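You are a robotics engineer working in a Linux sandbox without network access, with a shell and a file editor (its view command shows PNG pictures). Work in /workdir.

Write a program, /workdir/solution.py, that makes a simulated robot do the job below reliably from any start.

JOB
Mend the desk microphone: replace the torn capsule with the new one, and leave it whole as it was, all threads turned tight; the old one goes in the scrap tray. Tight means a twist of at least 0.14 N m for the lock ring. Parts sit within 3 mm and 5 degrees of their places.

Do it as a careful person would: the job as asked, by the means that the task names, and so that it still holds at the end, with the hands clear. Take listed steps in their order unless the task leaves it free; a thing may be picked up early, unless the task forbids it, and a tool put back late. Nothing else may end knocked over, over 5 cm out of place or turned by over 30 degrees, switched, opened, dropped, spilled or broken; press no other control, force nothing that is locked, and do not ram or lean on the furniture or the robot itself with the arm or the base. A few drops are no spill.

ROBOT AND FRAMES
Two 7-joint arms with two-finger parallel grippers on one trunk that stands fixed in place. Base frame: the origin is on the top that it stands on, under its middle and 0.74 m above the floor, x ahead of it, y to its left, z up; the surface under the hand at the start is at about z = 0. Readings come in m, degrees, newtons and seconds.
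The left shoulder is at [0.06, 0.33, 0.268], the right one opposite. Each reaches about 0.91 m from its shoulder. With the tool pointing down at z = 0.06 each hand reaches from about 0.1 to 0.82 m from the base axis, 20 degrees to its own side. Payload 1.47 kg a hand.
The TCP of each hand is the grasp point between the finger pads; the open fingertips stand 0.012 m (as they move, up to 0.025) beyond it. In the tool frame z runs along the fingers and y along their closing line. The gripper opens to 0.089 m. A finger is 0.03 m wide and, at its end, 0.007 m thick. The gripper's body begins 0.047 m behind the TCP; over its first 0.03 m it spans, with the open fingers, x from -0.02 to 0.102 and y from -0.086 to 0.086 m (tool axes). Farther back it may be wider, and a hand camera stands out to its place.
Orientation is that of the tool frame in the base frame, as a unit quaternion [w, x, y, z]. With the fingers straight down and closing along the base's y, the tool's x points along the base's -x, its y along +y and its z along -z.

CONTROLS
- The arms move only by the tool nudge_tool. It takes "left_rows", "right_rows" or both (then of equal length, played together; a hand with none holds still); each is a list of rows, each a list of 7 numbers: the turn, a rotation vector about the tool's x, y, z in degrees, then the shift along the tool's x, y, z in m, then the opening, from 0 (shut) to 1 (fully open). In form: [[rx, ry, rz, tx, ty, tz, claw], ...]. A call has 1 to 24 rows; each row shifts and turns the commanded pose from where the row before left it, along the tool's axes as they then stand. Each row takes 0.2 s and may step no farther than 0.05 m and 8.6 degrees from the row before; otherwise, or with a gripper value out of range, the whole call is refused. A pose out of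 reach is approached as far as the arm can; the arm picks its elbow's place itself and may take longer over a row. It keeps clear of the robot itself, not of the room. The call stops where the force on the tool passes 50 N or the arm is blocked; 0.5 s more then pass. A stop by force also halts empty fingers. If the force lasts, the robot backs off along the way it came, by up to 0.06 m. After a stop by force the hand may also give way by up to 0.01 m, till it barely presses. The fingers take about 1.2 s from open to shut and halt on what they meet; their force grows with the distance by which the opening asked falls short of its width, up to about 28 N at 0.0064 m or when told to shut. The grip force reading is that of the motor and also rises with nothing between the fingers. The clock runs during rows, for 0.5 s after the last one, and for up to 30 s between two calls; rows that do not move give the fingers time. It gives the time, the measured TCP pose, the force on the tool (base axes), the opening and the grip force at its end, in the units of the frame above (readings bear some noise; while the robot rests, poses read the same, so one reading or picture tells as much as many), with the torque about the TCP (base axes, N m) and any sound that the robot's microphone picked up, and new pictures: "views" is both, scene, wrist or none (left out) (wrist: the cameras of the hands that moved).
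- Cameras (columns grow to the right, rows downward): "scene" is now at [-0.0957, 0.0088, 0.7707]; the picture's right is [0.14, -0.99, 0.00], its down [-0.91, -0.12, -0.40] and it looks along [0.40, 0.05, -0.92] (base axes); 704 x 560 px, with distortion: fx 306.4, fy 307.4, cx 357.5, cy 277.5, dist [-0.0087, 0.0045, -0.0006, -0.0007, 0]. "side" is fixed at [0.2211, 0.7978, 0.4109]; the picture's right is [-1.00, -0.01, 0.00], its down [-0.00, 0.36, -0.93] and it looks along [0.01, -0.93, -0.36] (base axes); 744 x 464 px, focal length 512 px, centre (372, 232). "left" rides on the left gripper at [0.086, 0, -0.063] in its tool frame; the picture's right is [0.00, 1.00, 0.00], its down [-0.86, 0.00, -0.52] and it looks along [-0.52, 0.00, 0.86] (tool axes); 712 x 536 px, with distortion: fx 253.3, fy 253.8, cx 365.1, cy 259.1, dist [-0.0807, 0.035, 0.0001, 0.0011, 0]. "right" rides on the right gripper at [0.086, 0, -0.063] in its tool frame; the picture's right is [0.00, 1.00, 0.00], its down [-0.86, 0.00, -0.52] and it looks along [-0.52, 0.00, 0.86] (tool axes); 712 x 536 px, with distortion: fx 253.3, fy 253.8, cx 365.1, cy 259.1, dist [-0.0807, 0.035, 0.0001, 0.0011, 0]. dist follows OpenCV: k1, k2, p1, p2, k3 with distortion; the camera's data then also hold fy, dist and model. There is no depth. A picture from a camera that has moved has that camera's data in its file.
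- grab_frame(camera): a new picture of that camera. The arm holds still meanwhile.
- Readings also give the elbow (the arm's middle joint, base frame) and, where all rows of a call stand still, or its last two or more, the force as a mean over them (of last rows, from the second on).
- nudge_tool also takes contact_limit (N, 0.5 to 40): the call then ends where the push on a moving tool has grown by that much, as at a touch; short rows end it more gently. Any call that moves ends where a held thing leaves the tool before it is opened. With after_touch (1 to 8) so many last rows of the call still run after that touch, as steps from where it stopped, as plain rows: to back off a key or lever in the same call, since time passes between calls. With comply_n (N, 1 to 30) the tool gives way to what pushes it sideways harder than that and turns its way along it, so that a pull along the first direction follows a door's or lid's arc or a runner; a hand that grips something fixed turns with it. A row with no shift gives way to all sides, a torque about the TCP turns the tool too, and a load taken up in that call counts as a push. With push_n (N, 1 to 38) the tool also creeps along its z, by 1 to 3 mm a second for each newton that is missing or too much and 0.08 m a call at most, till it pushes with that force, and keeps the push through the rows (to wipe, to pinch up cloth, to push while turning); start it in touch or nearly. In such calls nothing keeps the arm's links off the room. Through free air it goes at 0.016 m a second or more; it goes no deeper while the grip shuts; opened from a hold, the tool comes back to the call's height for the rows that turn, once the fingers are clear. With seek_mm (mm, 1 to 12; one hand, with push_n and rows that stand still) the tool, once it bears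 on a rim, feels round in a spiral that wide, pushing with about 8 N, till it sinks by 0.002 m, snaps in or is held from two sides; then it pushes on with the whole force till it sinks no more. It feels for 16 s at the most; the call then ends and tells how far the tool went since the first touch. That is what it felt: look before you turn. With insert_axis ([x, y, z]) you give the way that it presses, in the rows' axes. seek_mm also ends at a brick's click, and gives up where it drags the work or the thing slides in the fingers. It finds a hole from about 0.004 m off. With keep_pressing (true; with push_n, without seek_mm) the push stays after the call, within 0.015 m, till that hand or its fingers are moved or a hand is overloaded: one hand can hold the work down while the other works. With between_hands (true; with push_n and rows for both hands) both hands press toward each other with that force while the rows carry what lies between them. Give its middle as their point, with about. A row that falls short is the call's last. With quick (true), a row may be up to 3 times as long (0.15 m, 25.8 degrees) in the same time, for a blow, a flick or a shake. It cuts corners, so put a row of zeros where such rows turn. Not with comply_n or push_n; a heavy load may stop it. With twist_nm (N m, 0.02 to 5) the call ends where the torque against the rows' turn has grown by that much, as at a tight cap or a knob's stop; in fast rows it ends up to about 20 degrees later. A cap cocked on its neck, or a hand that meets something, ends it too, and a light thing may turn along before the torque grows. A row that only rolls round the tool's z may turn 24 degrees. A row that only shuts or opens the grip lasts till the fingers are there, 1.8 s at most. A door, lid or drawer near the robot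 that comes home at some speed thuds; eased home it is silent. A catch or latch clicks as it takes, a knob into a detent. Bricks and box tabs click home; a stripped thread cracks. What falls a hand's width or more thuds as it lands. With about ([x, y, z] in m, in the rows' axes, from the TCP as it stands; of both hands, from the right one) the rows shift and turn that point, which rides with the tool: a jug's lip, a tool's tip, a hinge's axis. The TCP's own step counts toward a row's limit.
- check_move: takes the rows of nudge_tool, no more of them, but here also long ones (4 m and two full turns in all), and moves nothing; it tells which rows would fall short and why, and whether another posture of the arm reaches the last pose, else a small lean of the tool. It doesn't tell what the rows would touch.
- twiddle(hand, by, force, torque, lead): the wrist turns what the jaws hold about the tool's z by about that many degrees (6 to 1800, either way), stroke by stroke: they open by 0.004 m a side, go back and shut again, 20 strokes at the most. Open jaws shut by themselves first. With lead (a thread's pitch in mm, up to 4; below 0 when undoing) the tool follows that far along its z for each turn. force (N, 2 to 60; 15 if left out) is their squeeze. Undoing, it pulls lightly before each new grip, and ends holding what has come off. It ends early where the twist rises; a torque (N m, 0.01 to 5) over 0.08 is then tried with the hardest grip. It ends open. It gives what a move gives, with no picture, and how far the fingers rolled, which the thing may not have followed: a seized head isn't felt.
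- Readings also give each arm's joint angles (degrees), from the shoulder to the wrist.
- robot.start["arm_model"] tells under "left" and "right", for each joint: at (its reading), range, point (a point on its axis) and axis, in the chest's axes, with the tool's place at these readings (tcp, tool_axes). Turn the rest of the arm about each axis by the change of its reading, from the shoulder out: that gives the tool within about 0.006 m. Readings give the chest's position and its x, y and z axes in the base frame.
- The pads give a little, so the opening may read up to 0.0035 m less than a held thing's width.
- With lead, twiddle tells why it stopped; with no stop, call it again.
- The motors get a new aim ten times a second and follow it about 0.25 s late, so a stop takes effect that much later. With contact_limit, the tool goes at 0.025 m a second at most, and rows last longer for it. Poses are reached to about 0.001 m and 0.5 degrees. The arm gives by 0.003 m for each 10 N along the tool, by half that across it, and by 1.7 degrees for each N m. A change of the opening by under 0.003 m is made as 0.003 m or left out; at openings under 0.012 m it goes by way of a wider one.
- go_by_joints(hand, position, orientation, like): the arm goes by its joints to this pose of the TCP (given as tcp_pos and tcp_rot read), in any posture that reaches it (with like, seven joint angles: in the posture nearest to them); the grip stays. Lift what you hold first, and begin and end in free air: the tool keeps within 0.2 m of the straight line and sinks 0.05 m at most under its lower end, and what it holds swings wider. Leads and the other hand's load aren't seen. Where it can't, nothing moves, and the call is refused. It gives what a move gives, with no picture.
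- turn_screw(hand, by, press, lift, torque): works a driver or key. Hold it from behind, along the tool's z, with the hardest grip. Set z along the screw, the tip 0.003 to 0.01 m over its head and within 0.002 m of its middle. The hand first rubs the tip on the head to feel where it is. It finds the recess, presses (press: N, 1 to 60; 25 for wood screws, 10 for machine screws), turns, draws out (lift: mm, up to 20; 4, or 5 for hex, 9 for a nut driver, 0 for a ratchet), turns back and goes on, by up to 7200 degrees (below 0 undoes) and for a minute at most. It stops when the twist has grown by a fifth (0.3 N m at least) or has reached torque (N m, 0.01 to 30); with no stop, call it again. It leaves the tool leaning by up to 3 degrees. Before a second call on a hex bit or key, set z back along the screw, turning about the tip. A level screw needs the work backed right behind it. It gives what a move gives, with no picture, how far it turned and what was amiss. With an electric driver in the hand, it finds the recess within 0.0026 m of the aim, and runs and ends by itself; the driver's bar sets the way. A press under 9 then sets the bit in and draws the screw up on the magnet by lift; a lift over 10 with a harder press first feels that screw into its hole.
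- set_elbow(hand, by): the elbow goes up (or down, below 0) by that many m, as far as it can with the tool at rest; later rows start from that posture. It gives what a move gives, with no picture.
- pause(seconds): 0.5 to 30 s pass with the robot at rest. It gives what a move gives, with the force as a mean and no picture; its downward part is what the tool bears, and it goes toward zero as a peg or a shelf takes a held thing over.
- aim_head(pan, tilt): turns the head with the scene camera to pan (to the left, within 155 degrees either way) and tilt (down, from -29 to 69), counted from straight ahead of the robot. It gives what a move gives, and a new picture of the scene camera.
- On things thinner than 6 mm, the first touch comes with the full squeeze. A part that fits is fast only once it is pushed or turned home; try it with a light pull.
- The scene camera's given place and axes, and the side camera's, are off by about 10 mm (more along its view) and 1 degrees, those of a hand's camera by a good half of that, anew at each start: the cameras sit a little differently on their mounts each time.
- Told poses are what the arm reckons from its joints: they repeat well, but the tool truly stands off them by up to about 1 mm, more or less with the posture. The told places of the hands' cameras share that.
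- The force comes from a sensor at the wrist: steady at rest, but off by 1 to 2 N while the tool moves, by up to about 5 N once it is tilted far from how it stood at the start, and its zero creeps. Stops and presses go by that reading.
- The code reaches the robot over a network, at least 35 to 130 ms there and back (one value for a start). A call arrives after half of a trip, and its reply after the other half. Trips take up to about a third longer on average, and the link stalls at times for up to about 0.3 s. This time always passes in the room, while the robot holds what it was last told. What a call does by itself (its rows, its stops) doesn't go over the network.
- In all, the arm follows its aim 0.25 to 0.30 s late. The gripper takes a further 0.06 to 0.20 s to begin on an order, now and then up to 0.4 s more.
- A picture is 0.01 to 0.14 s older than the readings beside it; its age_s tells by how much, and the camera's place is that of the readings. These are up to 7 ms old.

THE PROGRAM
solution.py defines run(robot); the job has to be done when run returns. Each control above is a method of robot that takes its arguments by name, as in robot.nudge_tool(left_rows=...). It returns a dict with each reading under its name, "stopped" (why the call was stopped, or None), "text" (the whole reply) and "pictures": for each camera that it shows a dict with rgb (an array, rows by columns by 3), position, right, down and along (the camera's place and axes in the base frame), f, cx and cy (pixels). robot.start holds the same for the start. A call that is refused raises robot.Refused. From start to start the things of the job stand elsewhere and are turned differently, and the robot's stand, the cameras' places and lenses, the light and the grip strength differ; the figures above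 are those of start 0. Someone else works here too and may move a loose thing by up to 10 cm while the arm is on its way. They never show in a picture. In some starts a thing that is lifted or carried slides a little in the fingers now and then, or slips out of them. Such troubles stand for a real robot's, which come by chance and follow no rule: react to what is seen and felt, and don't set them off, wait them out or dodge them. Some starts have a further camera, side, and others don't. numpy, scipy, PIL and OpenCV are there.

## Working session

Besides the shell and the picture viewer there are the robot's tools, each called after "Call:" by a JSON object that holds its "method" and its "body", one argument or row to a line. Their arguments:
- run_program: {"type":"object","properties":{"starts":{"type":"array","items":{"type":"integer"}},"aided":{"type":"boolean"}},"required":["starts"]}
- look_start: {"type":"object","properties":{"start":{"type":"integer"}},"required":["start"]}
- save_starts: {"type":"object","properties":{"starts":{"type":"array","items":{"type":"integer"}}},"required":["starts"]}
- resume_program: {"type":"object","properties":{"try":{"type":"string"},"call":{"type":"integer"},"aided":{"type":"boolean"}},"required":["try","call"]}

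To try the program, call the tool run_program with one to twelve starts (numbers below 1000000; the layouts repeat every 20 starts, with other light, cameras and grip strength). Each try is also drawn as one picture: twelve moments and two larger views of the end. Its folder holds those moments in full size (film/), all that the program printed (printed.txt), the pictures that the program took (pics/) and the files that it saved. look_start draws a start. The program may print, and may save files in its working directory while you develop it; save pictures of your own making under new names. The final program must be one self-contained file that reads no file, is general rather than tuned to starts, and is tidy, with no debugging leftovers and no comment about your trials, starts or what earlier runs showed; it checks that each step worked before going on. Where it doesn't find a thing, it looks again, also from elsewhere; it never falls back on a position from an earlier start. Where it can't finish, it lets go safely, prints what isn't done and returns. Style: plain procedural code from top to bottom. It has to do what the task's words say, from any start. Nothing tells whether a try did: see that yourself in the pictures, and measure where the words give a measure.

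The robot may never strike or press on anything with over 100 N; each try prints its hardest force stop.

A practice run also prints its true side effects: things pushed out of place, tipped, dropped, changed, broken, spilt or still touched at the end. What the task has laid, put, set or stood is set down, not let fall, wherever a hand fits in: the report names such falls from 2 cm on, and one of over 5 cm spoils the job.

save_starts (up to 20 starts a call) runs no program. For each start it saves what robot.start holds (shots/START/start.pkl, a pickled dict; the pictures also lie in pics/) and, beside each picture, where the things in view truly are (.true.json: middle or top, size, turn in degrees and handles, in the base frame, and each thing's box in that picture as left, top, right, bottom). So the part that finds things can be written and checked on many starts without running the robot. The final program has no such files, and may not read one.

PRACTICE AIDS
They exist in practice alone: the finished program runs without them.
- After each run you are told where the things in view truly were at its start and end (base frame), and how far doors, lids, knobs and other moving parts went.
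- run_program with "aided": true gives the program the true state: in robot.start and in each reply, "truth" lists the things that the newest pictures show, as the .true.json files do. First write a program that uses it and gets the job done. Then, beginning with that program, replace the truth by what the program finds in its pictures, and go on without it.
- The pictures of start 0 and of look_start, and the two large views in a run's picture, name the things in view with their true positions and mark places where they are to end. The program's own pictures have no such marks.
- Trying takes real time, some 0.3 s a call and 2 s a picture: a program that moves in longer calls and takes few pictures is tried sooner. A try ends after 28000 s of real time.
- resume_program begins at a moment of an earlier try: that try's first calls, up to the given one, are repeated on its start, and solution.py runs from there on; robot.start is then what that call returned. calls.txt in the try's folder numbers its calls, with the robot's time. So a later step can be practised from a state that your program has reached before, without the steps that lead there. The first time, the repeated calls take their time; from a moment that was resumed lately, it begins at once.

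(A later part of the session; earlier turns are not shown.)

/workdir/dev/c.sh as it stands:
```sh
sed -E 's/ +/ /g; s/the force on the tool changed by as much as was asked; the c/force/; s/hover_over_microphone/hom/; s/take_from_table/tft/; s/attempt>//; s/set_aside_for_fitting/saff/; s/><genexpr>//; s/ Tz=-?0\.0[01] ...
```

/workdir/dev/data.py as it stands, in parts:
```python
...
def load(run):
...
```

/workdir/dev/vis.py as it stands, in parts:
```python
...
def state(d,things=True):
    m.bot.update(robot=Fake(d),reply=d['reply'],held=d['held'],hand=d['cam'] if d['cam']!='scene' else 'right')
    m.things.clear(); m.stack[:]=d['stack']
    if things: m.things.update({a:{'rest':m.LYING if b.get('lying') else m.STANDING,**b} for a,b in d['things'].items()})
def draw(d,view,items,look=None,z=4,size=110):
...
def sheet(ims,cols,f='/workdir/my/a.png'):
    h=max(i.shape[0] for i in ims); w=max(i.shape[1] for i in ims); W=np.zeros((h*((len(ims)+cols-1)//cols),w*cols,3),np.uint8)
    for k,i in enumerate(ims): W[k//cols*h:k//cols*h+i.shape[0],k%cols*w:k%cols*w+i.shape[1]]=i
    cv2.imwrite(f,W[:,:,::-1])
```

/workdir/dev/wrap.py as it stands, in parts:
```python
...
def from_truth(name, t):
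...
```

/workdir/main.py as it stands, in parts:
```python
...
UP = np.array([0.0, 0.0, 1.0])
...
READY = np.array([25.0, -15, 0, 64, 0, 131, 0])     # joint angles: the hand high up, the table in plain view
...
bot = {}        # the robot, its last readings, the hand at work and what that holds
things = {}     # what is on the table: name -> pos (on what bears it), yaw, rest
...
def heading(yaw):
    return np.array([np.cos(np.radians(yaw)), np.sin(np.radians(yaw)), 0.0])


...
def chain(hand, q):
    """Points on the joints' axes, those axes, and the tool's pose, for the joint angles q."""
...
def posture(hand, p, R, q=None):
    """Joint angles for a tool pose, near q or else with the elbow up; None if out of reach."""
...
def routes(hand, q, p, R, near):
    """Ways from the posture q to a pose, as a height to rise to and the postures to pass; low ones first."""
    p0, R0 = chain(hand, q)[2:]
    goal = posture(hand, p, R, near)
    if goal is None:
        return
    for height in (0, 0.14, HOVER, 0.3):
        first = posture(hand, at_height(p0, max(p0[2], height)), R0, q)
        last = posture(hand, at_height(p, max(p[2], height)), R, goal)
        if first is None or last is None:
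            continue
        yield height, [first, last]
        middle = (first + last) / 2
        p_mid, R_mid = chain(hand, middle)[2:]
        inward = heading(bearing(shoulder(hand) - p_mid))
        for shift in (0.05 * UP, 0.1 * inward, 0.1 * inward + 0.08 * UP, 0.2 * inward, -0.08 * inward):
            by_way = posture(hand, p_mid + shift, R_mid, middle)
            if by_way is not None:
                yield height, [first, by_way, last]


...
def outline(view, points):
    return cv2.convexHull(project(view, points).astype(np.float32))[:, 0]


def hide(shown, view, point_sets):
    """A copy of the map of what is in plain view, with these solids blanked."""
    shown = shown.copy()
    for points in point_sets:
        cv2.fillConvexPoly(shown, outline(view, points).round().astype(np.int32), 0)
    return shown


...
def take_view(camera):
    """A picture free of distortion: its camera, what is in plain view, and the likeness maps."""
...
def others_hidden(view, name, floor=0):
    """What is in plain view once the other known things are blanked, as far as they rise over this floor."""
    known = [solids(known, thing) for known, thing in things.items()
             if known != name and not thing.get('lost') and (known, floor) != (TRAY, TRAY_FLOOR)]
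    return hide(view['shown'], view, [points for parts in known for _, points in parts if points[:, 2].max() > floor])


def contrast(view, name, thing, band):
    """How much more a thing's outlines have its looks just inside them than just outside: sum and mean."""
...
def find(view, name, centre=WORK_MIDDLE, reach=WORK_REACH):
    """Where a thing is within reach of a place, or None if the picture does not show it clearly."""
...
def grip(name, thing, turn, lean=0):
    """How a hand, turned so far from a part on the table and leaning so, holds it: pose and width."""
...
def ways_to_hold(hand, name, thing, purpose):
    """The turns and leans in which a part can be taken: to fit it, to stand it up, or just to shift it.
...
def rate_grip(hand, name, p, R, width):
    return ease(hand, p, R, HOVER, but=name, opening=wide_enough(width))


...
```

```bash
cd /workdir; for n in 146 148 149 150 151; do echo "=== $n"; grep -v '^[0-9]' runs/040_start$n/log.txt | awk '/DROPPED/{f=1} f' | grep -v HELD | bash dev/c.sh 150 | head -32; done
```

```text
=== 146
DROPPED pop screen in remove>take_off>take_off>move at [ 0.16 -0.04 0.18] []
Could not take off the pop screen yet: the pop screen slipped out of the fingers.
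 SEEN microphone body err 1.6 0.2 yaw 0.0 score 0.32 truth [0.16, -0.041, 0.053] tilt 0
 SEEN microphone body err 1.6 0.1 yaw 0.0 score 0.32 truth [0.16, -0.041, 0.053] tilt 0
 SEEN blade err -1.6 before None
 SEEN microphone body err 1.6 0.4 yaw 0.0 score 0.33 truth [0.16, -0.041, 0.053] tilt 0
 SEEN blade err 1.7 before -1.6
DROPPED torn capsule in remove>take_off>take_off>move at [ 0.16 -0.04 0.2 ] []
Could not pull off the torn capsule yet: the torn capsule slipped out of the fingers.
 SEEN microphone body err 1.9 0.7 yaw 0.0 score 0.32 truth [0.159, -0.043, 0.053] tilt 0
 SEEN blade err 2.1 before -0.7
Could not pull off the torn capsule yet: the torn capsule is not on the microphone.
UNSEEN torn capsule None truth ([0.355, 0.041, 0.007], 92)
MISSEEN torn capsule err -21.1 -6.7 yaw -61.9 score 0.37 truth [0.355, 0.041, 0.007] tilt 92
 SEEN torn capsule err 2.5 -0.0 yaw -4.3 lying score 0.28 truth [0.355, 0.041, 0.007] tilt 92
Could not put the torn capsule in the scrap tray yet: the right hand cannot get at the torn capsule.
 SEEN torn capsule err 1.6 -0.5 yaw -4.5 lying score 0.28 truth [0.355, 0.041, 0.007] tilt 92
MISSEEN torn capsule err -28.3 123.4 yaw 36.0 lying score 0.26 truth [0.355, 0.041, 0.007] tilt 92
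UNSEEN torn capsule None truth ([0.355, 0.041, 0.007], 92)
Could not put the torn capsule in the scrap tray yet: the torn capsule is not to be seen.
 SEEN torn capsule err 1.2 1.1 yaw -3.8 lying score 0.42 truth [0.355, 0.041, 0.007] tilt 92
MISSEEN torn capsule err -24.8 107.6 yaw -5.5 score 0.24 truth [0.355, 0.041, 0.007] tilt 92
 SEEN torn capsule err 2.4 0.3 yaw -2.3 lying score 0.29 truth [0.355, 0.041, 0.007] tilt 92
Could not put the torn capsule in the scrap tray yet: the torn capsule is not where it was.
Could not put the torn capsule in the scrap tray yet: the right hand cannot get at the torn capsule.
UNSEEN torn capsule None truth ([0.355, 0.041, 0.007], 92)
UNSEEN torn capsule None truth ([0.355, 0.041, 0.007], 92)
MISSEEN torn capsule err -24.5 112.4 yaw -6.2 on edge score 0.26 truth [0.355, 0.041, 0.007] tilt 92
 SEEN torn capsule err 1.5 0.7 yaw -3.3 lying score 0.42 truth [0.355, 0.041, 0.007] tilt 92
Could not put the torn capsule in the scrap tray yet: the right hand cannot get at the torn capsule.
UNSEEN torn capsule None truth ([0.355, 0.041, 0.007], 92)
UNSEEN torn capsule None truth ([0.355, 0.041, 0.007], 92)
=== 148
DROPPED torn capsule in remove>take_off>take_off>move at [0.07 0.16 0.19] ['heard: thud']
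Could not pull off the torn capsule yet: the torn capsule slipped out of the fingers.
 SEEN microphone body err 0.8 1.3 yaw 0.0 score 0.31 truth [0.074, 0.161, 0.053] tilt 0
 SEEN blade err 6.6 before 1.3
Could not pull off the torn capsule yet: the torn capsule is not on the microphone.
UNSEEN torn capsule None truth ([0.033, 0.253, 0.013], 80)
MISSEEN torn capsule err 3.2 11.5 yaw 0.9 score 0.38 truth [0.033, 0.253, 0.013] tilt 80
MISSEEN torn capsule err 5.2 3.2 yaw -4.3 score 0.32 truth [0.033, 0.253, 0.013] tilt 80
Could not put the torn capsule in the scrap tray yet: the right hand cannot get at the torn capsule.
MISSEEN torn capsule err 4.7 3.1 yaw -4.7 score 0.31 truth [0.033, 0.253, 0.013] tilt 80
MISSEEN torn capsule err 5.2 3.2 yaw -6.4 score 0.27 truth [0.033, 0.253, 0.013] tilt 80
Could not put the torn capsule in the scrap tray yet: the right hand cannot get at the torn capsule.
UNSEEN torn capsule None truth ([0.033, 0.253, 0.013], 80)
UNSEEN torn capsule None truth ([0.033, 0.253, 0.013], 80)
UNSEEN torn capsule None truth ([0.033, 0.253, 0.013], 80)
UNSEEN torn capsule None truth ([0.033, 0.253, 0.013], 80)
UNSEEN torn capsule None truth ([0.033, 0.253, 0.013], 80)
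UNSEEN torn capsule None truth ([0.033, 0.253, 0.013], 80)
UNSEEN torn capsule None truth ([0.033, 0.253, 0.013], 80)
MISSEEN torn capsule err 59.2 -117.0 yaw -42.1 score 0.29 truth [0.033, 0.253, 0.013] tilt 80
MISSEEN torn capsule err 5.9 3.2 yaw -5.1 score 0.26 truth [0.033, 0.253, 0.013] tilt 80
Could not put the torn capsule in the scrap tray yet: the right hand cannot get at the torn capsule.
UNSEEN torn capsule None truth ([0.033, 0.253, 0.013], 80)
UNSEEN torn capsule None truth ([0.033, 0.253, 0.013], 80)
UNSEEN torn capsule None truth ([0.033, 0.253, 0.013], 80)
UNSEEN torn capsule None truth ([0.033, 0.253, 0.013], 80)
UNSEEN torn capsule None truth ([0.033, 0.253, 0.013], 80)
UNSEEN torn capsule None truth ([0.033, 0.253, 0.013], 80)
MISSEEN torn capsule err 498.0 -804.1 yaw -60.7 on edge score 0.20 truth [0.033, 0.253, 0.013] tilt 80
UNSEEN torn capsule None truth ([0.033, 0.253, 0.013], 80)
MISSEEN torn capsule err 75.6 -244.1 yaw -77.9 score 0.29 truth [0.033, 0.253, 0.013] tilt 80
UNSEEN torn capsule None truth ([0.033, 0.253, 0.013], 80)
=== 149
DROPPED mesh grille in remove>take_off>take_off>move at [ 0.21 -0.03 0.18] []
Could not take off the grille yet: the mesh grille slipped out of the fingers.
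 SEEN microphone body err 0.2 -1.3 yaw 0.0 score 0.34 truth [0.214, -0.026, 0.053] tilt 0
 SEEN microphone body err 0.2 -1.4 yaw 0.0 score 0.36 truth [0.214, -0.026, 0.053] tilt 0
 SEEN microphone body err 0.1 -1.4 yaw 0.0 score 0.36 truth [0.214, -0.026, 0.053] tilt 0
 SEEN blade err -1.2 before None
 SEEN microphone body err 0.3 -1.3 yaw 0.0 score 0.35 truth [0.214, -0.026, 0.053] tilt 0
 SEEN blade err 0.8 before -1.2
DROPPED torn capsule in remove>take_off>take_off>move at [ 0.21 -0.03 0.22] ['heard: thud']
Could not pull off the torn capsule yet: the torn capsule slipped out of the fingers.
 SEEN microphone body err -0.3 -1.0 yaw 0.0 score 0.35 truth [0.213, -0.027, 0.053] tilt 0
 SEEN blade err -7.3 before -0.6
Could not pull off the torn capsule yet: the torn capsule is not on the microphone.
UNSEEN torn capsule None truth ([0.441, 0.054, 0.007], 92)
UNSEEN torn capsule None truth ([0.441, 0.054, 0.007], 92)
UNSEEN torn capsule None truth ([0.441, 0.054, 0.007], 92)
MISSEEN torn capsule err 0.5 -5.4 yaw -25.4 lying score 0.31 truth [0.441, 0.054, 0.007] tilt 92
 SEEN torn capsule err -0.2 -2.1 yaw -2.6 lying score 0.37 truth [0.441, 0.054, 0.007] tilt 92
 SEEN torn capsule err -0.7 -1.3 yaw -2.6 lying score 0.51 truth [0.441, 0.054, 0.007] tilt 92
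DROPPED torn capsule in scrap>tft>take_from_table>move at [0.44 0.05 0.09] []
Could not put the torn capsule in the scrap tray yet: the torn capsule slipped out of the fingers.
 SEEN torn capsule err -0.2 -1.9 yaw -1.8 lying score 0.36 truth [0.448, 0.059, 0.007] tilt 92
 SEEN torn capsule err -0.6 -1.6 yaw -2.8 lying score 0.36 truth [0.448, 0.059, 0.007] tilt 92
 SEEN torn capsule err -1.3 -1.5 yaw -1.5 lying score 0.50 truth [0.448, 0.059, 0.007] tilt 92
 SEEN scrap tray err 1.4 -1.8 yaw 0.0 score 0.86 truth [0.275, 0.18, 0.013] tilt 0
MISSEEN scrap tray err 29.4 -21.4 yaw -0.6 score 0.41 truth [0.276, 0.182, 0.199] tilt 0
MISSEEN torn capsule err -105.1 -128.7 yaw 66.4 on edge score 0.23 truth [0.282, 0.18, 0.197] tilt 92
Could not put the torn capsule in the scrap tray yet: the torn capsule is not in the tray.
UNSEEN torn capsule None truth ([0.247, 0.2, 0.017], 80)
Could not put the torn capsule in the scrap tray yet: the torn capsule is not to be seen.
UNSEEN torn capsule None truth ([0.247, 0.2, 0.017], 80)
MISSEEN torn capsule err -7.2 -3.5 yaw 11.2 score 0.29 truth [0.247, 0.2, 0.017] tilt 80
=== 150
DROPPED torn capsule in remove>take_off>take_off>move at [ 0.13 -0.15 0.21] ['heard: thud']
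Could not pull off the torn capsule yet: the torn capsule slipped out of the fingers.
 SEEN microphone body err -0.1 1.9 yaw 0.0 score 0.37 truth [0.135, -0.147, 0.053] tilt 0
 SEEN blade err 4.1 before 0.3
Could not pull off the torn capsule yet: the torn capsule is not on the microphone.
MISSEEN torn capsule err 16.4 -7.9 yaw -65.0 score 0.22 truth [0.009, -0.132, 0.007] tilt 92
MISSEEN torn capsule err -1.4 -1.5 yaw -71.6 score 0.35 truth [0.009, -0.132, 0.007] tilt 92
 SEEN torn capsule err 2.0 -0.9 yaw -4.6 lying score 0.33 truth [0.009, -0.132, 0.007] tilt 92
Could not put the torn capsule in the scrap tray yet: the torn capsule is not where it was.
 SEEN torn capsule err 2.4 -0.6 yaw -5.8 lying score 0.34 truth [0.009, -0.132, 0.007] tilt 92
DROPPED torn capsule in scrap>tft>take_from_table>move at [ 0.01 -0.14 0.06] []
Could not put the torn capsule in the scrap tray yet: the torn capsule slipped out of the fingers.
 SEEN torn capsule err 2.1 -0.5 yaw -0.5 on edge score 0.46 truth [-0.005, -0.151, 0.013] tilt 80
 SEEN torn capsule err 1.8 -0.7 yaw 0.2 on edge score 0.45 truth [-0.005, -0.151, 0.013] tilt 80
 SEEN torn capsule err 2.2 -0.6 yaw 0.2 on edge score 0.42 truth [-0.005, -0.151, 0.013] tilt 80
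Could not put the torn capsule in the scrap tray yet: the right arm was held up on its way.
Could not put the torn capsule in the scrap tray yet: the right arm was held up on its way.
Could not put the torn capsule in the scrap tray yet: the right arm was held up on its way.
Could not put the torn capsule in the scrap tray yet: the right arm was held up on its way.
Could not put the torn capsule in the scrap tray yet: the right arm was held up on its way.
Not done: put the torn capsule in the scrap tray; fit the new capsule; put the pop screen back; put the grille back; screw the lock ring tight.
Could not take the hand clear yet: the right arm was held up on its way.
Could not take the hand clear yet: the right arm was held up on its way.
Could not take the hand clear yet: the right arm was held up on its way.
Could not take the hand clear yet: the right arm was held up on its way.
Could not take the hand clear yet: the right arm was held up on its way.
Could not take the hand clear yet: the right arm was held up on its way.
END calls 246 clock 394 cpu 37
=== 151
```

```bash
cd /workdir; head -90 runs/040_start151/log.txt | bash dev/c.sh 170 | tail -62
```

```text
32 [51] r set_aside>put_down>rise>move p=[ 0.2021 -0.0616 0.1031] y=143 op=0.0517 
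33 [54] r look_at>fly_over>travel>swing p=[ 0.2002 -0.06 0.2154] y=-117 op=0.0517 
 SEEN new capsule err -1.0 0.8 yaw 1.2 lying score 0.60 truth [0.197, -0.057, 0.007] tilt 92
35 [56] r prepare>make_ready>tft>jaws p=[ 0.2002 -0.0599 0.2153] y=-117 op=0.0476 
36 [59] r make_ready>tft>travel>swing p=[ 0.2 -0.0591 0.0924] y=-38 op=0.0476 
 SEEN new capsule err -0.3 1.1 yaw -0.4 lying score 0.52 truth [0.197, -0.057, 0.007] tilt 92
38 [62] r make_ready>tft>travel>swing p=[ 0.2099 -0.0668 0.0978] y=-39 Tz=-0.07 op=0.0476 
39 [63] r prepare>make_ready>tft>move p=[ 0.2091 -0.0662 0.0557] y=-39 Tz=-0.02 op=0.0476 
40 [64] r prepare>make_ready>tft>move contact_limit=4 p=[ 0.2095 -0.0669 0.0287] y=-39 Tz=-0.05 op=0.0476 
41 [66] r make_ready>tft>close_on>jaws p=[ 0.2095 -0.067 0.0287] y=-40 Tz=-0.06 op=0.0 
42 [68] r make_ready>tft>close_on>jaws p=[ 0.2095 -0.067 0.0286] y=-39 Tz=-0.05 op=0.0479 
Could not stand the new capsule up yet: the fingers did not close on the new capsule.
43 [69] r draw_back>jaws p=[ 0.2095 -0.067 0.0286] y=-39 Tz=-0.05 op=0.068 
44 [70] r draw_back>rise>move p=[ 0.2091 -0.0674 0.2152] y=-40 Tz=-0.02 op=0.068 
45 [74] r views_from_the_hand>fly_over>travel>swing p=[ 0.2005 -0.0593 0.2147] y=-117 op=0.068 
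 SEEN new capsule err -1.3 1.6 yaw 1.4 lying score 0.61 truth [0.116, -0.06, 0.007] tilt 92
47 [76] r look_at>fly_over>travel>swing p=[ 0.1186 -0.0607 0.2149] y=-102 op=0.068 
 SEEN new capsule err -0.9 0.9 yaw 0.6 lying score 0.62 truth [0.116, -0.06, 0.007] tilt 92
49 [78] r prepare>make_ready>tft>jaws p=[ 0.1192 -0.0606 0.215 ] y=-102 op=0.0479 
50 [80] r make_ready>tft>travel>swing p=[ 0.1194 -0.0611 0.1399] y=-24 op=0.0479 
51 [81] r make_ready>tft>travel>move p=[ 0.1198 -0.0609 0.0929] y=-24 op=0.0479 
UNSEEN new capsule None truth ([0.116, -0.06, 0.007], 92)
Could not stand the new capsule up yet: the new capsule is not to be seen.
53 [83] r draw_back>jaws p=[ 0.1199 -0.0613 0.0928] y=-25 op=0.068 
54 [84] r draw_back>rise>move p=[ 0.1192 -0.0611 0.2155] y=-25 op=0.068 
55 [87] r raise_arm>travel>swing p=[ 0.2945 -0.221 0.6012] y=-155 op=0.068 
56 [90] r views_from_the_hand>fly_over>travel>swing p=[ 0.1194 -0.0608 0.2149] y=-103 op=0.068 
 SEEN new capsule err -0.8 0.9 yaw 1.4 lying score 0.62 truth [0.116, -0.06, 0.007] tilt 92
58 [91] r look_at>fly_over>travel>swing p=[ 0.1197 -0.0609 0.2151] y=-103 op=0.068 
 SEEN new capsule err -0.6 0.9 yaw 0.6 lying score 0.62 truth [0.116, -0.06, 0.007] tilt 92
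60 [93] r prepare>make_ready>tft>jaws p=[ 0.1197 -0.0609 0.2151] y=-103 op=0.0479 
61 [96] r make_ready>tft>travel>swing p=[ 0.1202 -0.0615 0.1395] y=-24 op=0.0479 
62 [97] r make_ready>tft>travel>move p=[ 0.1195 -0.0618 0.0935] y=-24 op=0.0479 
UNSEEN new capsule None truth ([0.116, -0.06, 0.007], 92)
Could not stand the new capsule up yet: the new capsule is not to be seen.
64 [99] r draw_back>jaws p=[ 0.1197 -0.0615 0.0936] y=-24 op=0.068 
65 [100] r draw_back>rise>move p=[ 0.1201 -0.0613 0.2143] y=-24 op=0.068 
66 [103] r raise_arm>travel>swing p=[ 0.2945 -0.2217 0.6007] y=-155 op=0.068 
67 [105] r views_from_the_hand>fly_over>travel>swing p=[ 0.1198 -0.0615 0.2149] y=-103 op=0.068 
UNSEEN new capsule None truth ([0.116, -0.06, 0.007], 92)
69 [109] r views_from_the_hand>fly_over>travel>swing p=[ 0.1203 -0.0613 0.2148] y=18 op=0.068 
UNSEEN new capsule None truth ([0.116, -0.06, 0.007], 92)
71 [115] r views_from_the_hand>fly_over>travel>swing p=[ 0.1202 -0.0612 0.2148] y=138 op=0.068 
UNSEEN new capsule None truth ([0.116, -0.06, 0.007], 92)
73 [118] r views_from_the_hand>fly_over>travel>swing p=[ 0.1199 -0.0606 0.2996] y=-103 op=0.068 
UNSEEN new capsule None truth ([0.116, -0.06, 0.007], 92)
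75 [122] r views_from_the_hand>fly_over>travel>swing p=[ 0.12 -0.0608 0.2999] y=17 op=0.068 
UNSEEN new capsule None truth ([0.116, -0.06, 0.007], 92)
77 [128] r views_from_the_hand>fly_over>travel>swing p=[ 0.1202 -0.0608 0.2999] y=138 op=0.068 
UNSEEN new capsule None truth ([0.116, -0.06, 0.007], 92)
79 [132] r views_from_the_head>raise_arm>travel>swing p=[ 0.2943 -0.2205 0.6008] y=-155 op=0.068 
80 [134] l views_of_the_table>views_from_the_head>raise_arm>swing p=[0.2941 0.2209 0.601 ] y=155 op=0.0887 
81 [135] r search>finds>views_of_the_table>views_from_the_head pan=0 tilt=66 p=[ 0.2944 -0.2207 0.6007] y=-155 op=0.068 
UNSEEN new capsule None truth ([0.116, -0.06, 0.007], 92)
83 [137] r search>finds>views_of_the_table>views_from_the_head pan=35 tilt=66 p=[ 0.2944 -0.2207 0.6007] y=-155 op=0.068 
UNSEEN new capsule None truth ([0.116, -0.06, 0.007], 92)
85 [139] r search>finds>views_of_the_table>views_from_the_head pan=-35 tilt=66 p=[ 0.2944 -0.2207 0.6007] y=-155 op=0.068 
UNSEEN new capsule None truth ([0.116, -0.06, 0.007], 92)
87 [142] r views_of_the_table>take_over>raise_arm>swing p=[0.1938 0.0389 0.8996] y=-110 Tz=-0.11 op=0.068 
88 [144] l views_from_the_hand>fly_over>travel>swing p=[ 0.2495 -0.0999 0.2993] y=114 op=0.0887 
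UNSEEN new capsule None truth ([0.116, -0.06, 0.007], 92)
90 [148] l views_from_the_hand>fly_over>travel>swing p=[ 0.2496 -0.0997 0.2996] y=-126 op=0.0887 
```

```bash
cd /workdir; grep -n "scrap tray err 1.4" runs/040_start149/log.txt; awk '/scrap tray err 1.4/{f=1} f' runs/040_start149/log.txt | head -16 | bash dev/c.sh 190
```

```text
203:    SEEN scrap tray err 1.4 -1.8 yaw 0.0  score 0.86 truth [0.275, 0.18, 0.013] tilt 0
 SEEN scrap tray err 1.4 -1.8 yaw 0.0 score 0.86 truth [0.275, 0.18, 0.013] tilt 0
 HELD torn capsule centre in tool [ 1.7 -0.5 19.4] tilt 92 yaw-hand 180
208 [345] r scrap>put_down>travel>swing p=[0.2804 0.1752 0.0889] y=-113 op=0.0376 
209 [346] r scrap>put_down>move p=[0.2813 0.1752 0.0496] y=-113 op=0.0376 
210 [348] r scrap>put_down>move contact_limit=2 p=[0.2816 0.1762 0.0297] y=-113 op=0.0376 STOP force 
211 [349] r scrap>put_down>jaws p=[0.2809 0.1758 0.0288] y=-113 F=[-0.1, 0.1, -1.2] op=0.0608 
212 [350] r scrap>put_down>rise>move p=[0.2809 0.1751 0.1037] y=-113 F=[0.1, 0.0, -1.4] op=0.0608 
213 [352] r look_at>fly_over>travel>swing p=[0.2769 0.1787 0.215 ] y=-113 F=[0.1, 0.0, -1.1] op=0.0608 
MISSEEN scrap tray err 29.4 -21.4 yaw -0.6 score 0.41 truth [0.276, 0.182, 0.199] tilt 0
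MISSEEN torn capsule err -105.1 -128.7 yaw 66.4 on edge score 0.23 truth [0.282, 0.18, 0.197] tilt 92
Could not put the torn capsule in the scrap tray yet: the torn capsule is not in the tray.
216 [355] r draw_back>jaws p=[0.2769 0.1788 0.2151] y=-113 op=0.0808 heard: thud 
217 [358] r raise_arm>travel>swing p=[ 0.2949 -0.221 0.601 ] y=-155 op=0.0808 
218 [360] r scrap>tft>jaws p=[ 0.2951 -0.2207 0.6007] y=-155 op=0.0576 
219 [362] r scrap>tft>travel>swing p=[0.1799 0.0548 0.0928] y=-77 op=0.0576 
UNSEEN torn capsule None truth ([0.247, 0.2, 0.017], 80)
```

```bash
cd /workdir; ls runs/040_start151/pics | head -30; cat dev/data.py | head -60; cat dev/vis.py | head -60
```

```text
000_left.json
000_left.png
000_right.json
000_right.png
000_scene.json
000_scene.png
000_side.json
000_side.png
006_scene.json
006_scene.png
007_scene.json
007_scene.png
011_right.json
011_right.png
013_right.json
013_right.png
016_right.json
016_right.png
018_right.json
018_right.png
021_right.json
021_right.png
023_right.json
023_right.png
027_right.json
027_right.png
042_right.json
042_right.png
046_right.json
046_right.png
import glob, pickle, cv2, os, numpy as np
def load(run):
    metas = sorted(glob.glob(f'{run}/meta_*.pkl'), key=lambda f: int(f.split('_')[-2]))
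    pics = [f for f in sorted(glob.glob(f'{run}/pics/*.png'), key=lambda f: int(os.path.basename(f).split('_')[0])) if not os.path.basename(f).startswith('000')]
    out = []
    for a, b in zip(metas, pics):
        d = pickle.load(open(a, 'rb')); assert d['cam'] in b, (a, b)
        d['file'] = b; d['pic']['rgb'] = cv2.imread(b)[:, :, ::-1].copy()
        d['T'] = {t['name']: {'centre': t.get('top'), 'tilt': 0, **t} for t in d['truth'] or []}
        out.append(d)
    return out
"""Offline harness: replay saved pictures through main's vision."""
import sys,glob,pickle,time; sys.path.insert(0,'/workdir/dev'); import data,layouts,wrap,numpy as np,cv2; m=layouts.m
class Fake:
    def __init__(s,d): s.d=d
    def grab_frame(s,camera): return {'pictures':{camera:s.d['pic']}}
_L={}
def layout(run):
    i=int(run.split('start')[-1])%20
    if i not in _L: _L[i]=layouts.truth(i)
    return _L[i]
layouts.setup(0); m.bot.update(mounts={},failed=[],missed=[],fallen=set())
def state(d,things=True):
    m.bot.update(robot=Fake(d),reply=d['reply'],held=d['held'],hand=d['cam'] if d['cam']!='scene' else 'right')
    m.things.clear(); m.stack[:]=d['stack']
    if things: m.things.update({a:{'rest':m.LYING if b.get('lying') else m.STANDING,**b} for a,b in d['things'].items()})
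def draw(d,view,items,look=None,z=4,size=110):
    p=d['pic']; K=np.array([[p['f'],0,p['cx']],[0,p['fy'],p['cy']],[0,0,1]])
    im=cv2.undistort(p['rgb'],K,np.array(p['dist']))
    if look: im=cv2.cvtColor((255*view[look]).astype(np.uint8),cv2.COLOR_GRAY2RGB)
    im=(im*(.6+.4*view['shown'][...,None])).astype(np.uint8)
    o=np.zeros(2,int)
    if size:
        c=m.project(view,np.vstack([p for _,p in m.solids(*items[0])][-1]).mean(0)); o=np.clip((c-size/2).astype(int),0,np.array(im.shape[1::-1])-size); im=im[o[1]:o[1]+size,o[0]:o[0]+size]
    im=cv2.resize(im,None,fx=z,fy=z,interpolation=cv2.INTER_CUBIC)
    for n,t in items:
        for look,pts in m.solids(n,t): cv2.polylines(im,[((m.outline(view,pts)-o+.5)*z-.5).round().astype(np.int32)],True,(0,255,255) if look else (255,0,255),1)
    return im
def sheet(ims,cols,f='/workdir/my/a.png'):
    h=max(i.shape[0] for i in ims); w=max(i.shape[1] for i in ims); W=np.zeros((h*((len(ims)+cols-1)//cols),w*cols,3),np.uint8)
    for k,i in enumerate(ims): W[k//cols*h:k//cols*h+i.shape[0],k%cols*w:k%cols*w+i.shape[1]]=i
    cv2.imwrite(f,W[:,:,::-1])
```

```bash
cd /workdir; cat > /tmp/a.py <<'E'
import sys; sys.path.insert(0,'/workdir/dev')
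from vis import *
D=data.load('runs/040_start151'); ims=[]
for d in D:
    if d['call'] in (50,51,52,62,63,48,47,49):
        state(d); m.bot['mounts']=d['mounts']; v=m.take_view(d['cam']); v['shown']=m.others_hidden(v,m.NEW)
        t=wrap.from_truth(m.NEW,d['T'][m.NEW]); print(d['call'],d['file'],t, m.contrast(v,m.NEW,t,2), m.find(v,m.NEW,t['pos'],.12))
        ims.append(draw(d,v,[(m.NEW,t)],z=1,size=0))
sheet(ims[:2],2)
E
python3 /tmp/a.py
```

```text
48 runs/040_start151/pics/060_right.png {'pos': array([ 0.1205, -0.0621,  0.    ]), 'yaw': -25.0, 'rest': (90, 90)} (np.float64(68.55647205894778), np.float64(0.5300311869904137)) {'pos': array([ 0.1197, -0.0611,  0.    ]), 'yaw': np.float64(-24.43435231621006), 'rest': (90, 90), 'score': np.float64(0.6159410499561763)}
52 runs/040_start151/pics/065_right.png {'pos': array([ 0.1205, -0.0621,  0.    ]), 'yaw': -25.0, 'rest': (90, 90)} (np.float64(0.0), np.float64(0.0)) None
63 runs/040_start151/pics/078_right.png {'pos': array([ 0.1205, -0.0621,  0.    ]), 'yaw': -25.0, 'rest': (90, 90)} (np.float64(0.0), np.float64(0.0)) None
```

View /workdir/my/a.png

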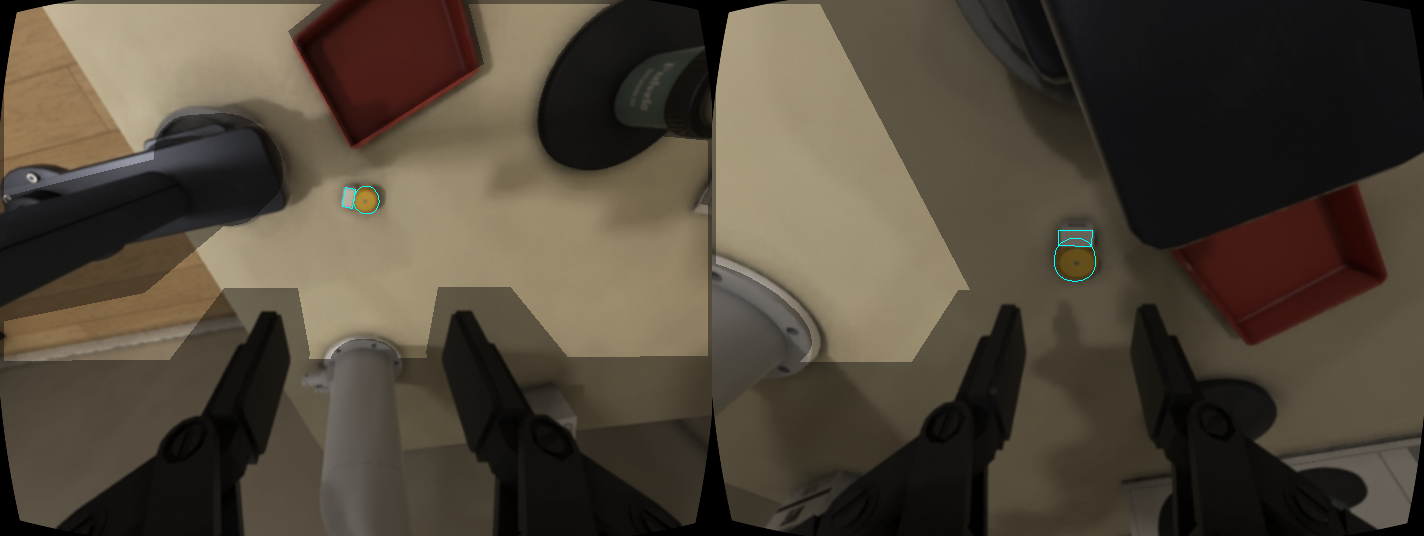

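```bash
cd /workdir; for f in runs/03[5789]_*/log.txt runs/040_*/log.txt runs/036_*/log.txt; do awk -v f=$f '/DROPPED/{d=1;next} /slipped out/{ if(!d) print f, $0; d=0}' $f; done | sed 's/runs.//; s/.log.txt//; s/Could not//; s/yet: the//' | cut -c1-120; ls -d runs/03[5-9]_* runs/040_* | wc -l; grep -n "DROPPED torn capsule in scrap" runs/040_start150/log.txt; tail -32 runs/040_start150/log.txt | grep -v "Could not take the hand" | bash dev/c.sh 260 | head -24
```

```text
037_start71  screw the lock ring tight  lock ring slipped out of the fingers.
037_start77  unscrew the lock ring  lock ring slipped out of the fingers.
038_start122  stand the new capsule up  new capsule slipped out of the fingers.
038_start122  put the grille back  mesh grille slipped out of the fingers.
038_start125  stand the new capsule up  new capsule slipped out of the fingers.
038_start126  screw the lock ring tight  lock ring slipped out of the fingers.
038_start130  stand the new capsule up  new capsule slipped out of the fingers.
039_start139  stand the new capsule up  new capsule slipped out of the fingers.
040_start144  stand the new capsule up  new capsule slipped out of the fingers.
036_start59  stand the new capsule up  new capsule slipped out of the fingers.
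62
209:DROPPED torn capsule in scrap>take_from_table>take_from_table>move at [ 0.01 -0.14  0.06] []
228 [358] r look_at>fly_over>travel>swing p=[-0.0081 -0.1506 0.2149] y=-69 op=0.0479 
 SEEN torn capsule err 2.2 -0.6 yaw 0.2 on edge score 0.42 truth [-0.005, -0.151, 0.013] tilt 80
230 [360] r scrap>tft>travel>swing p=[-0.0149 -0.1494 0.2145] y=-11 Tz=-0.02 op=0.0479 
231 [361] r scrap>tft>travel>move p=[-0.0147 -0.1492 0.1001] y=-11 F=[-0.1, 0.1, -1.1] op=0.0479 
232 [362] r scrap>tft>move p=[-0.0146 -0.1492 0.0584] y=-11 op=0.0479 
233 [364] r scrap>tft>move contact_limit=4 p=[-0.0145 -0.1499 0.0287] y=-10 Tz=-0.03 op=0.0479 
234 [366] r scrap>tft>close_on>jaws p=[-0.0144 -0.15 0.0287] y=-10 Tz=-0.02 op=0.014 
235 [367] r scrap>tft>move p=[-0.0145 -0.1487 0.0803] y=-11 F=[0.2, 0.4, -1.2] Tz=-0.02 op=0.014 
Could not put the torn capsule in the scrap tray yet: the right arm was held up on its way.
236 [369] r draw_back>rise>move p=[-0.0147 -0.1487 0.2143] y=-10 Tz=-0.03 op=0.014 
Could not put the torn capsule in the scrap tray yet: the right arm was held up on its way.
Could not put the torn capsule in the scrap tray yet: the right arm was held up on its way.
Could not put the torn capsule in the scrap tray yet: the right arm was held up on its way.
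Could not put the torn capsule in the scrap tray yet: the right arm was held up on its way.
Not done: put the torn capsule in the scrap tray; fit the new capsule; put the pop screen back; put the grille back; screw the lock ring tight.
237 [381] r put_down>travel>rise>move p=[-0.0144 -0.1493 0.3006] y=-11 F=[0.2, 0.3, -1.2] Tz=-0.02 op=0.014 
238 [382] r set_aside>put_down>travel>swing p=[ 0.1076 -0.1814 0.2955] y=-29 op=0.014 
239 [384] r set_aside>put_down>travel>swing p=[ 0.3157 -0.1459 0.3004] y=-45 op=0.014 
240 [386] r set_aside>put_down>travel>move p=[ 0.3147 -0.1449 0.0879] y=-45 Tz=-0.02 op=0.014 
241 [386] r draw_back>set_aside>put_down>move p=[ 0.3147 -0.1448 0.0485] y=-45 Tz=-0.02 op=0.014 
242 [388] r draw_back>set_aside>put_down>move contact_limit=2 p=[ 0.3155 -0.1455 0.0288] y=-45 op=0.014 STOP force 
243 [390] r draw_back>set_aside>put_down>jaws p=[ 0.3155 -0.1456 0.0287] y=-45 op=0.0385 
244 [390] r set_aside>put_down>rise>move p=[ 0.3149 -0.1458 0.1027] y=-45 Tz=-0.03 op=0.0385 
245 [393] r raise_arm>travel>swing p=[ 0.2945 -0.2212 0.6008] y=-155 op=0.0385 
```

```bash
cd /workdir; cp main.py dev/main_v5.py; python3 - <<'E'
s=open('main.py').read()
def rep(a,b,n=1):
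    global s
    assert s.count(a)==n,(a,s.count(a))
    s=s.replace(a,b)
rep('''def hide(shown, view, point_sets):
    """A copy of the map of what is in plain view, with these solids blanked."""
    shown = shown.copy()
    for points in point_sets:
        cv2.fillConvexPoly(shown, outline(view, points).round().astype(np.int32), 0)
    return shown
''','''def before_camera(view, points):
    """The part of a convex solid that lies before the camera."""
    depth = (points - view['position']) @ view['axes'][2] - 0.01
    front, back = points[depth > 0, None], points[depth <= 0]
    share = depth[depth > 0, None] / (depth[depth > 0, None] - depth[depth <= 0])
    return np.hstack([front, front + share[..., None] * (back - front)]).reshape(-1, 3)


def hide(shown, view, point_sets):
    """A copy of the map of what is in plain view, with these solids blanked."""
    shown = shown.copy()
    for points in point_sets:
        points = before_camera(view, points)
        if len(points):
            cv2.fillConvexPoly(shown, outline(view, points).round().astype(np.int32), 0)
    return shown
''')
rep('''        for shift in (0.05 * UP, 0.1 * inward, 0.1 * inward + 0.08 * UP, 0.2 * inward, -0.08 * inward):
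            by_way = posture(hand, p_mid + shift, R_mid, middle)
            if by_way is not None:
                yield height, [first, by_way, last]
''','''        shifts = (0.05 * UP, 0.1 * inward, 0.1 * inward + 0.08 * UP, 0.2 * inward, -0.08 * inward)
        by_ways = [posture(hand, p_mid + shift, R_mid, middle) for shift in shifts]
        by_ways += [posture(hand, chain(hand, end)[2] + 0.15 * heading(0), chain(hand, end)[3], end)
                    for end in (first, last)]
        for by_way in by_ways:
            if by_way is not None:
                yield height, [first, by_way, last]
    yield 0.3, [first, READY, last]
''')
open('main.py','w').write(s)
E
cat > /tmp/b.py <<'E'
import sys; sys.path.insert(0,'/workdir/dev')
from vis import *
D=data.load('runs/040_start146')
d=[d for d in D if 'torn capsule' in d['things'] and not d['things']['torn capsule'].get('lost')][2]
state(d); m.bot['mounts']=d['mounts']
print(m.things)
t=wrap.from_truth(m.TORN,d['T'][m.TORN]); m.things[m.TORN]=t
for h in m.SIDE:
    r=sorted(((round(m.rate_grip(h,m.TORN,*m.grip(m.TORN,t,*w)),4),w) for w in m.ways_to_hold(h,m.TORN,t,'shift')),reverse=True); print(h,r[:6])
L=m.things.pop(m.LEAFLET)
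for h in m.SIDE:
    r=sorted(((round(m.rate_grip(h,m.TORN,*m.grip(m.TORN,t,*w)),4),w) for w in m.ways_to_hold(h,m.TORN,t,'shift')),reverse=True); print(h,r[:3])
m.things[m.LEAFLET]=L
v=m.take_view(d['cam'])
sheet([draw(d,v,[(m.TORN,t),(m.LEAFLET,L)],z=1,size=0)],1)
E
python3 /tmp/b.py
```

```text
{'microphone leaflet': {'rest': (0, 0), 'pos': array([ 0.3764, -0.1815,  0.    ]), 'yaw': np.float64(285.6843829966586), 'score': np.float64(0.46540518382923596)}, 'microphone body': {'rest': (0, 0), 'pos': array([ 0.1609, -0.0423,  0.    ]), 'yaw': np.float64(122.08496773270684), 'score': np.float64(0.32405976624277605)}, 'scrap tray': {'rest': (0, 0), 'pos': array([0.2242, 0.1803, 0.    ]), 'yaw': np.float64(89.97100732924565), 'score': np.float64(0.47611833546240073)}, 'new capsule': {'rest': (0, 0), 'pos': array([0.3505, 0.1509, 0.    ]), 'yaw': np.float64(21.156216457167602), 'score': np.float64(0.6897528337900135)}, 'lock ring': {'rest': (0, 0), 'pos': array([0.11, 0.09, 0.  ]), 'yaw': np.float64(-96.78737361492404)}, 'mesh grille': {'rest': (0, 0), 'pos': array([ 0.26, -0.12,  0.  ]), 'yaw': np.float64(-133.58919674319296)}, 'pop screen': {'rest': (0, 0), 'pos': array([0.26, 0.03, 0.  ]), 'yaw': np.float64(-19.04784895521058)}, 'torn capsule': {'rest': (90, 90), 'pos': array([0.3227, 0.1614, 0.    ]), 'yaw': np.float64(216.04477888499542), 'score': np.float64(0.2601340111148661)}}
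right [(np.float64(-0.0012), (60, 25)), (np.float64(-0.0015), (150, 0)), (np.float64(-0.0026), (300, -45)), (np.float64(-0.0026), (120, 45)), (np.float64(-0.0029), (330, -25)), (np.float64(-0.0029), (150, 25))]
left [(np.float64(-0.0012), (240, -25)), (np.float64(-0.0012), (60, 25)), (np.float64(-0.0015), (150, 0)), (np.float64(-0.002), (300, -45)), (np.float64(-0.002), (120, 45)), (np.float64(-0.003), (330, -25))]
right [(0.03, (330, 45)), (0.03, (330, 25)), (0.03, (330, 0))]
left [(0.03, (330, 45)), (0.03, (330, 25)), (0.03, (330, 0))]
```

View /workdir/my/a.png

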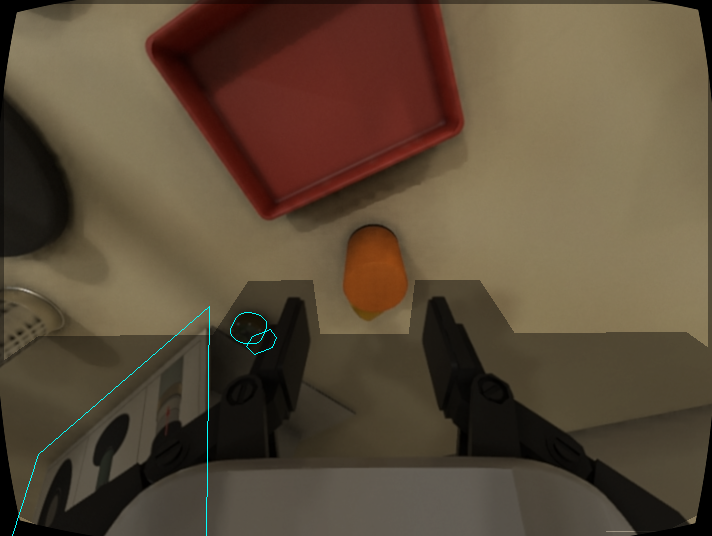

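```bash
cd /workdir; cat > /tmp/b.py <<'E'
import sys; sys.path.insert(0,'/workdir/dev')
from vis import *
D=data.load('runs/040_start146'); last=None
for d in D:
    t=d['T'].get(m.SCREEN)
    if t and t['centre']!=last: print(d['call'],d['where'][1:3],t['centre'],t['tilt'],d['things'].get(m.SCREEN,{}).get('pos')); last=t['centre']
E
python3 /tmp/b.py; grep -n "DROPPED torn" runs/040_start146/log.txt;  awk '$1>=150 && $1<=175' runs/040_start146/log.txt | grep '^[0-9]' | bash dev/c.sh 130
```

```text
118 ['remove', 'take_off'] [0.16, -0.042, 0.117] 0 None
142 ['remove', 'take_off'] [0.261, 0.03, 0.025] 0 [0.26 0.03 0.  ]
161 ['remove', 'take_off'] [0.323, 0.168, 0.025] 0 [0.26 0.03 0.  ]
152:DROPPED torn capsule in remove>take_off>take_off>move at [ 0.16 -0.04  0.2 ] []
150 [236] r remove>take_off>reach_for>move p=[ 0.162 -0.0403 0.1753] y=-60 op=0.0481 
151 [238] r remove>take_off>reach_for>move contact_limit=4 p=[ 0.1622 -0.041 0.1345] y=-60 op=0.0481 
152 [239] r take_off>close_on_microphone>close_on>jaws p=[ 0.1604 -0.0416 0.1348] y=-61 F=[-2.8, -1.3, 1.5] Tz=-0.17 op=0.0124 
153 [244] r remove>take_off>pull_capsule contact_limit=21 p=[ 0.1619 -0.0407 0.1547] y=-60 op=0.012 heard: pop 
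155 [248] r remove>take_off>move contact_limit=10 p=[ 0.1617 -0.0411 0.1974] y=-60 op=0.0 STOP the held thing left the tool 
156 [250] r remove>take_off>move>check_hold seconds=1.5 p=[ 0.1617 -0.0411 0.1974] y=-60 op=0.0 
157 [251] r draw_back>jaws p=[ 0.1617 -0.0411 0.1973] y=-60 op=0.0199 
158 [252] r draw_back>rise>move p=[ 0.1618 -0.0404 0.2154] y=-60 op=0.0199 
159 [254] r remove>take_off>reach_for>jaws p=[ 0.1619 -0.0405 0.2151] y=-60 op=0.0481 
160 [254] r reach_for>hom>travel>swing p=[ 0.1619 -0.0405 0.2151] y=-60 op=0.0481 
162 [256] r take_off>reach_for>hom>move p=[ 0.1609 -0.0426 0.1749] y=-61 op=0.0481 
164 [257] r remove>take_off>reach_for>move p=[ 0.161 -0.0427 0.1752] y=-58 op=0.0481 
165 [259] r remove>take_off>reach_for>move contact_limit=4 p=[ 0.1609 -0.0419 0.1344] y=-58 op=0.0481 
166 [261] r take_off>close_on_microphone>close_on>jaws p=[ 0.1609 -0.0419 0.1344] y=-58 op=0.0 
167 [262] r take_off>close_on_microphone>close_on>jaws p=[ 0.1609 -0.0419 0.1343] y=-58 op=0.0483 
168 [263] r draw_back>jaws p=[ 0.1609 -0.0419 0.1343] y=-58 op=0.0685 
169 [264] r draw_back>rise>move p=[ 0.1607 -0.0423 0.2154] y=-58 op=0.0685 
170 [267] r raise_arm>travel>swing p=[ 0.2942 -0.2211 0.6008] y=-155 op=0.0685 
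171 [269] r views_from_the_hand>fly_over>travel>swing p=[ 0.1604 -0.0426 0.2148] y=-109 op=0.0685 
173 [274] r views_from_the_hand>fly_over>travel>swing p=[ 0.1609 -0.0425 0.2145] y=11 op=0.0685 
175 [276] r fly_over>travel>rise>move p=[ 0.1608 -0.0425 0.3006] y=11 op=0.0685 
```

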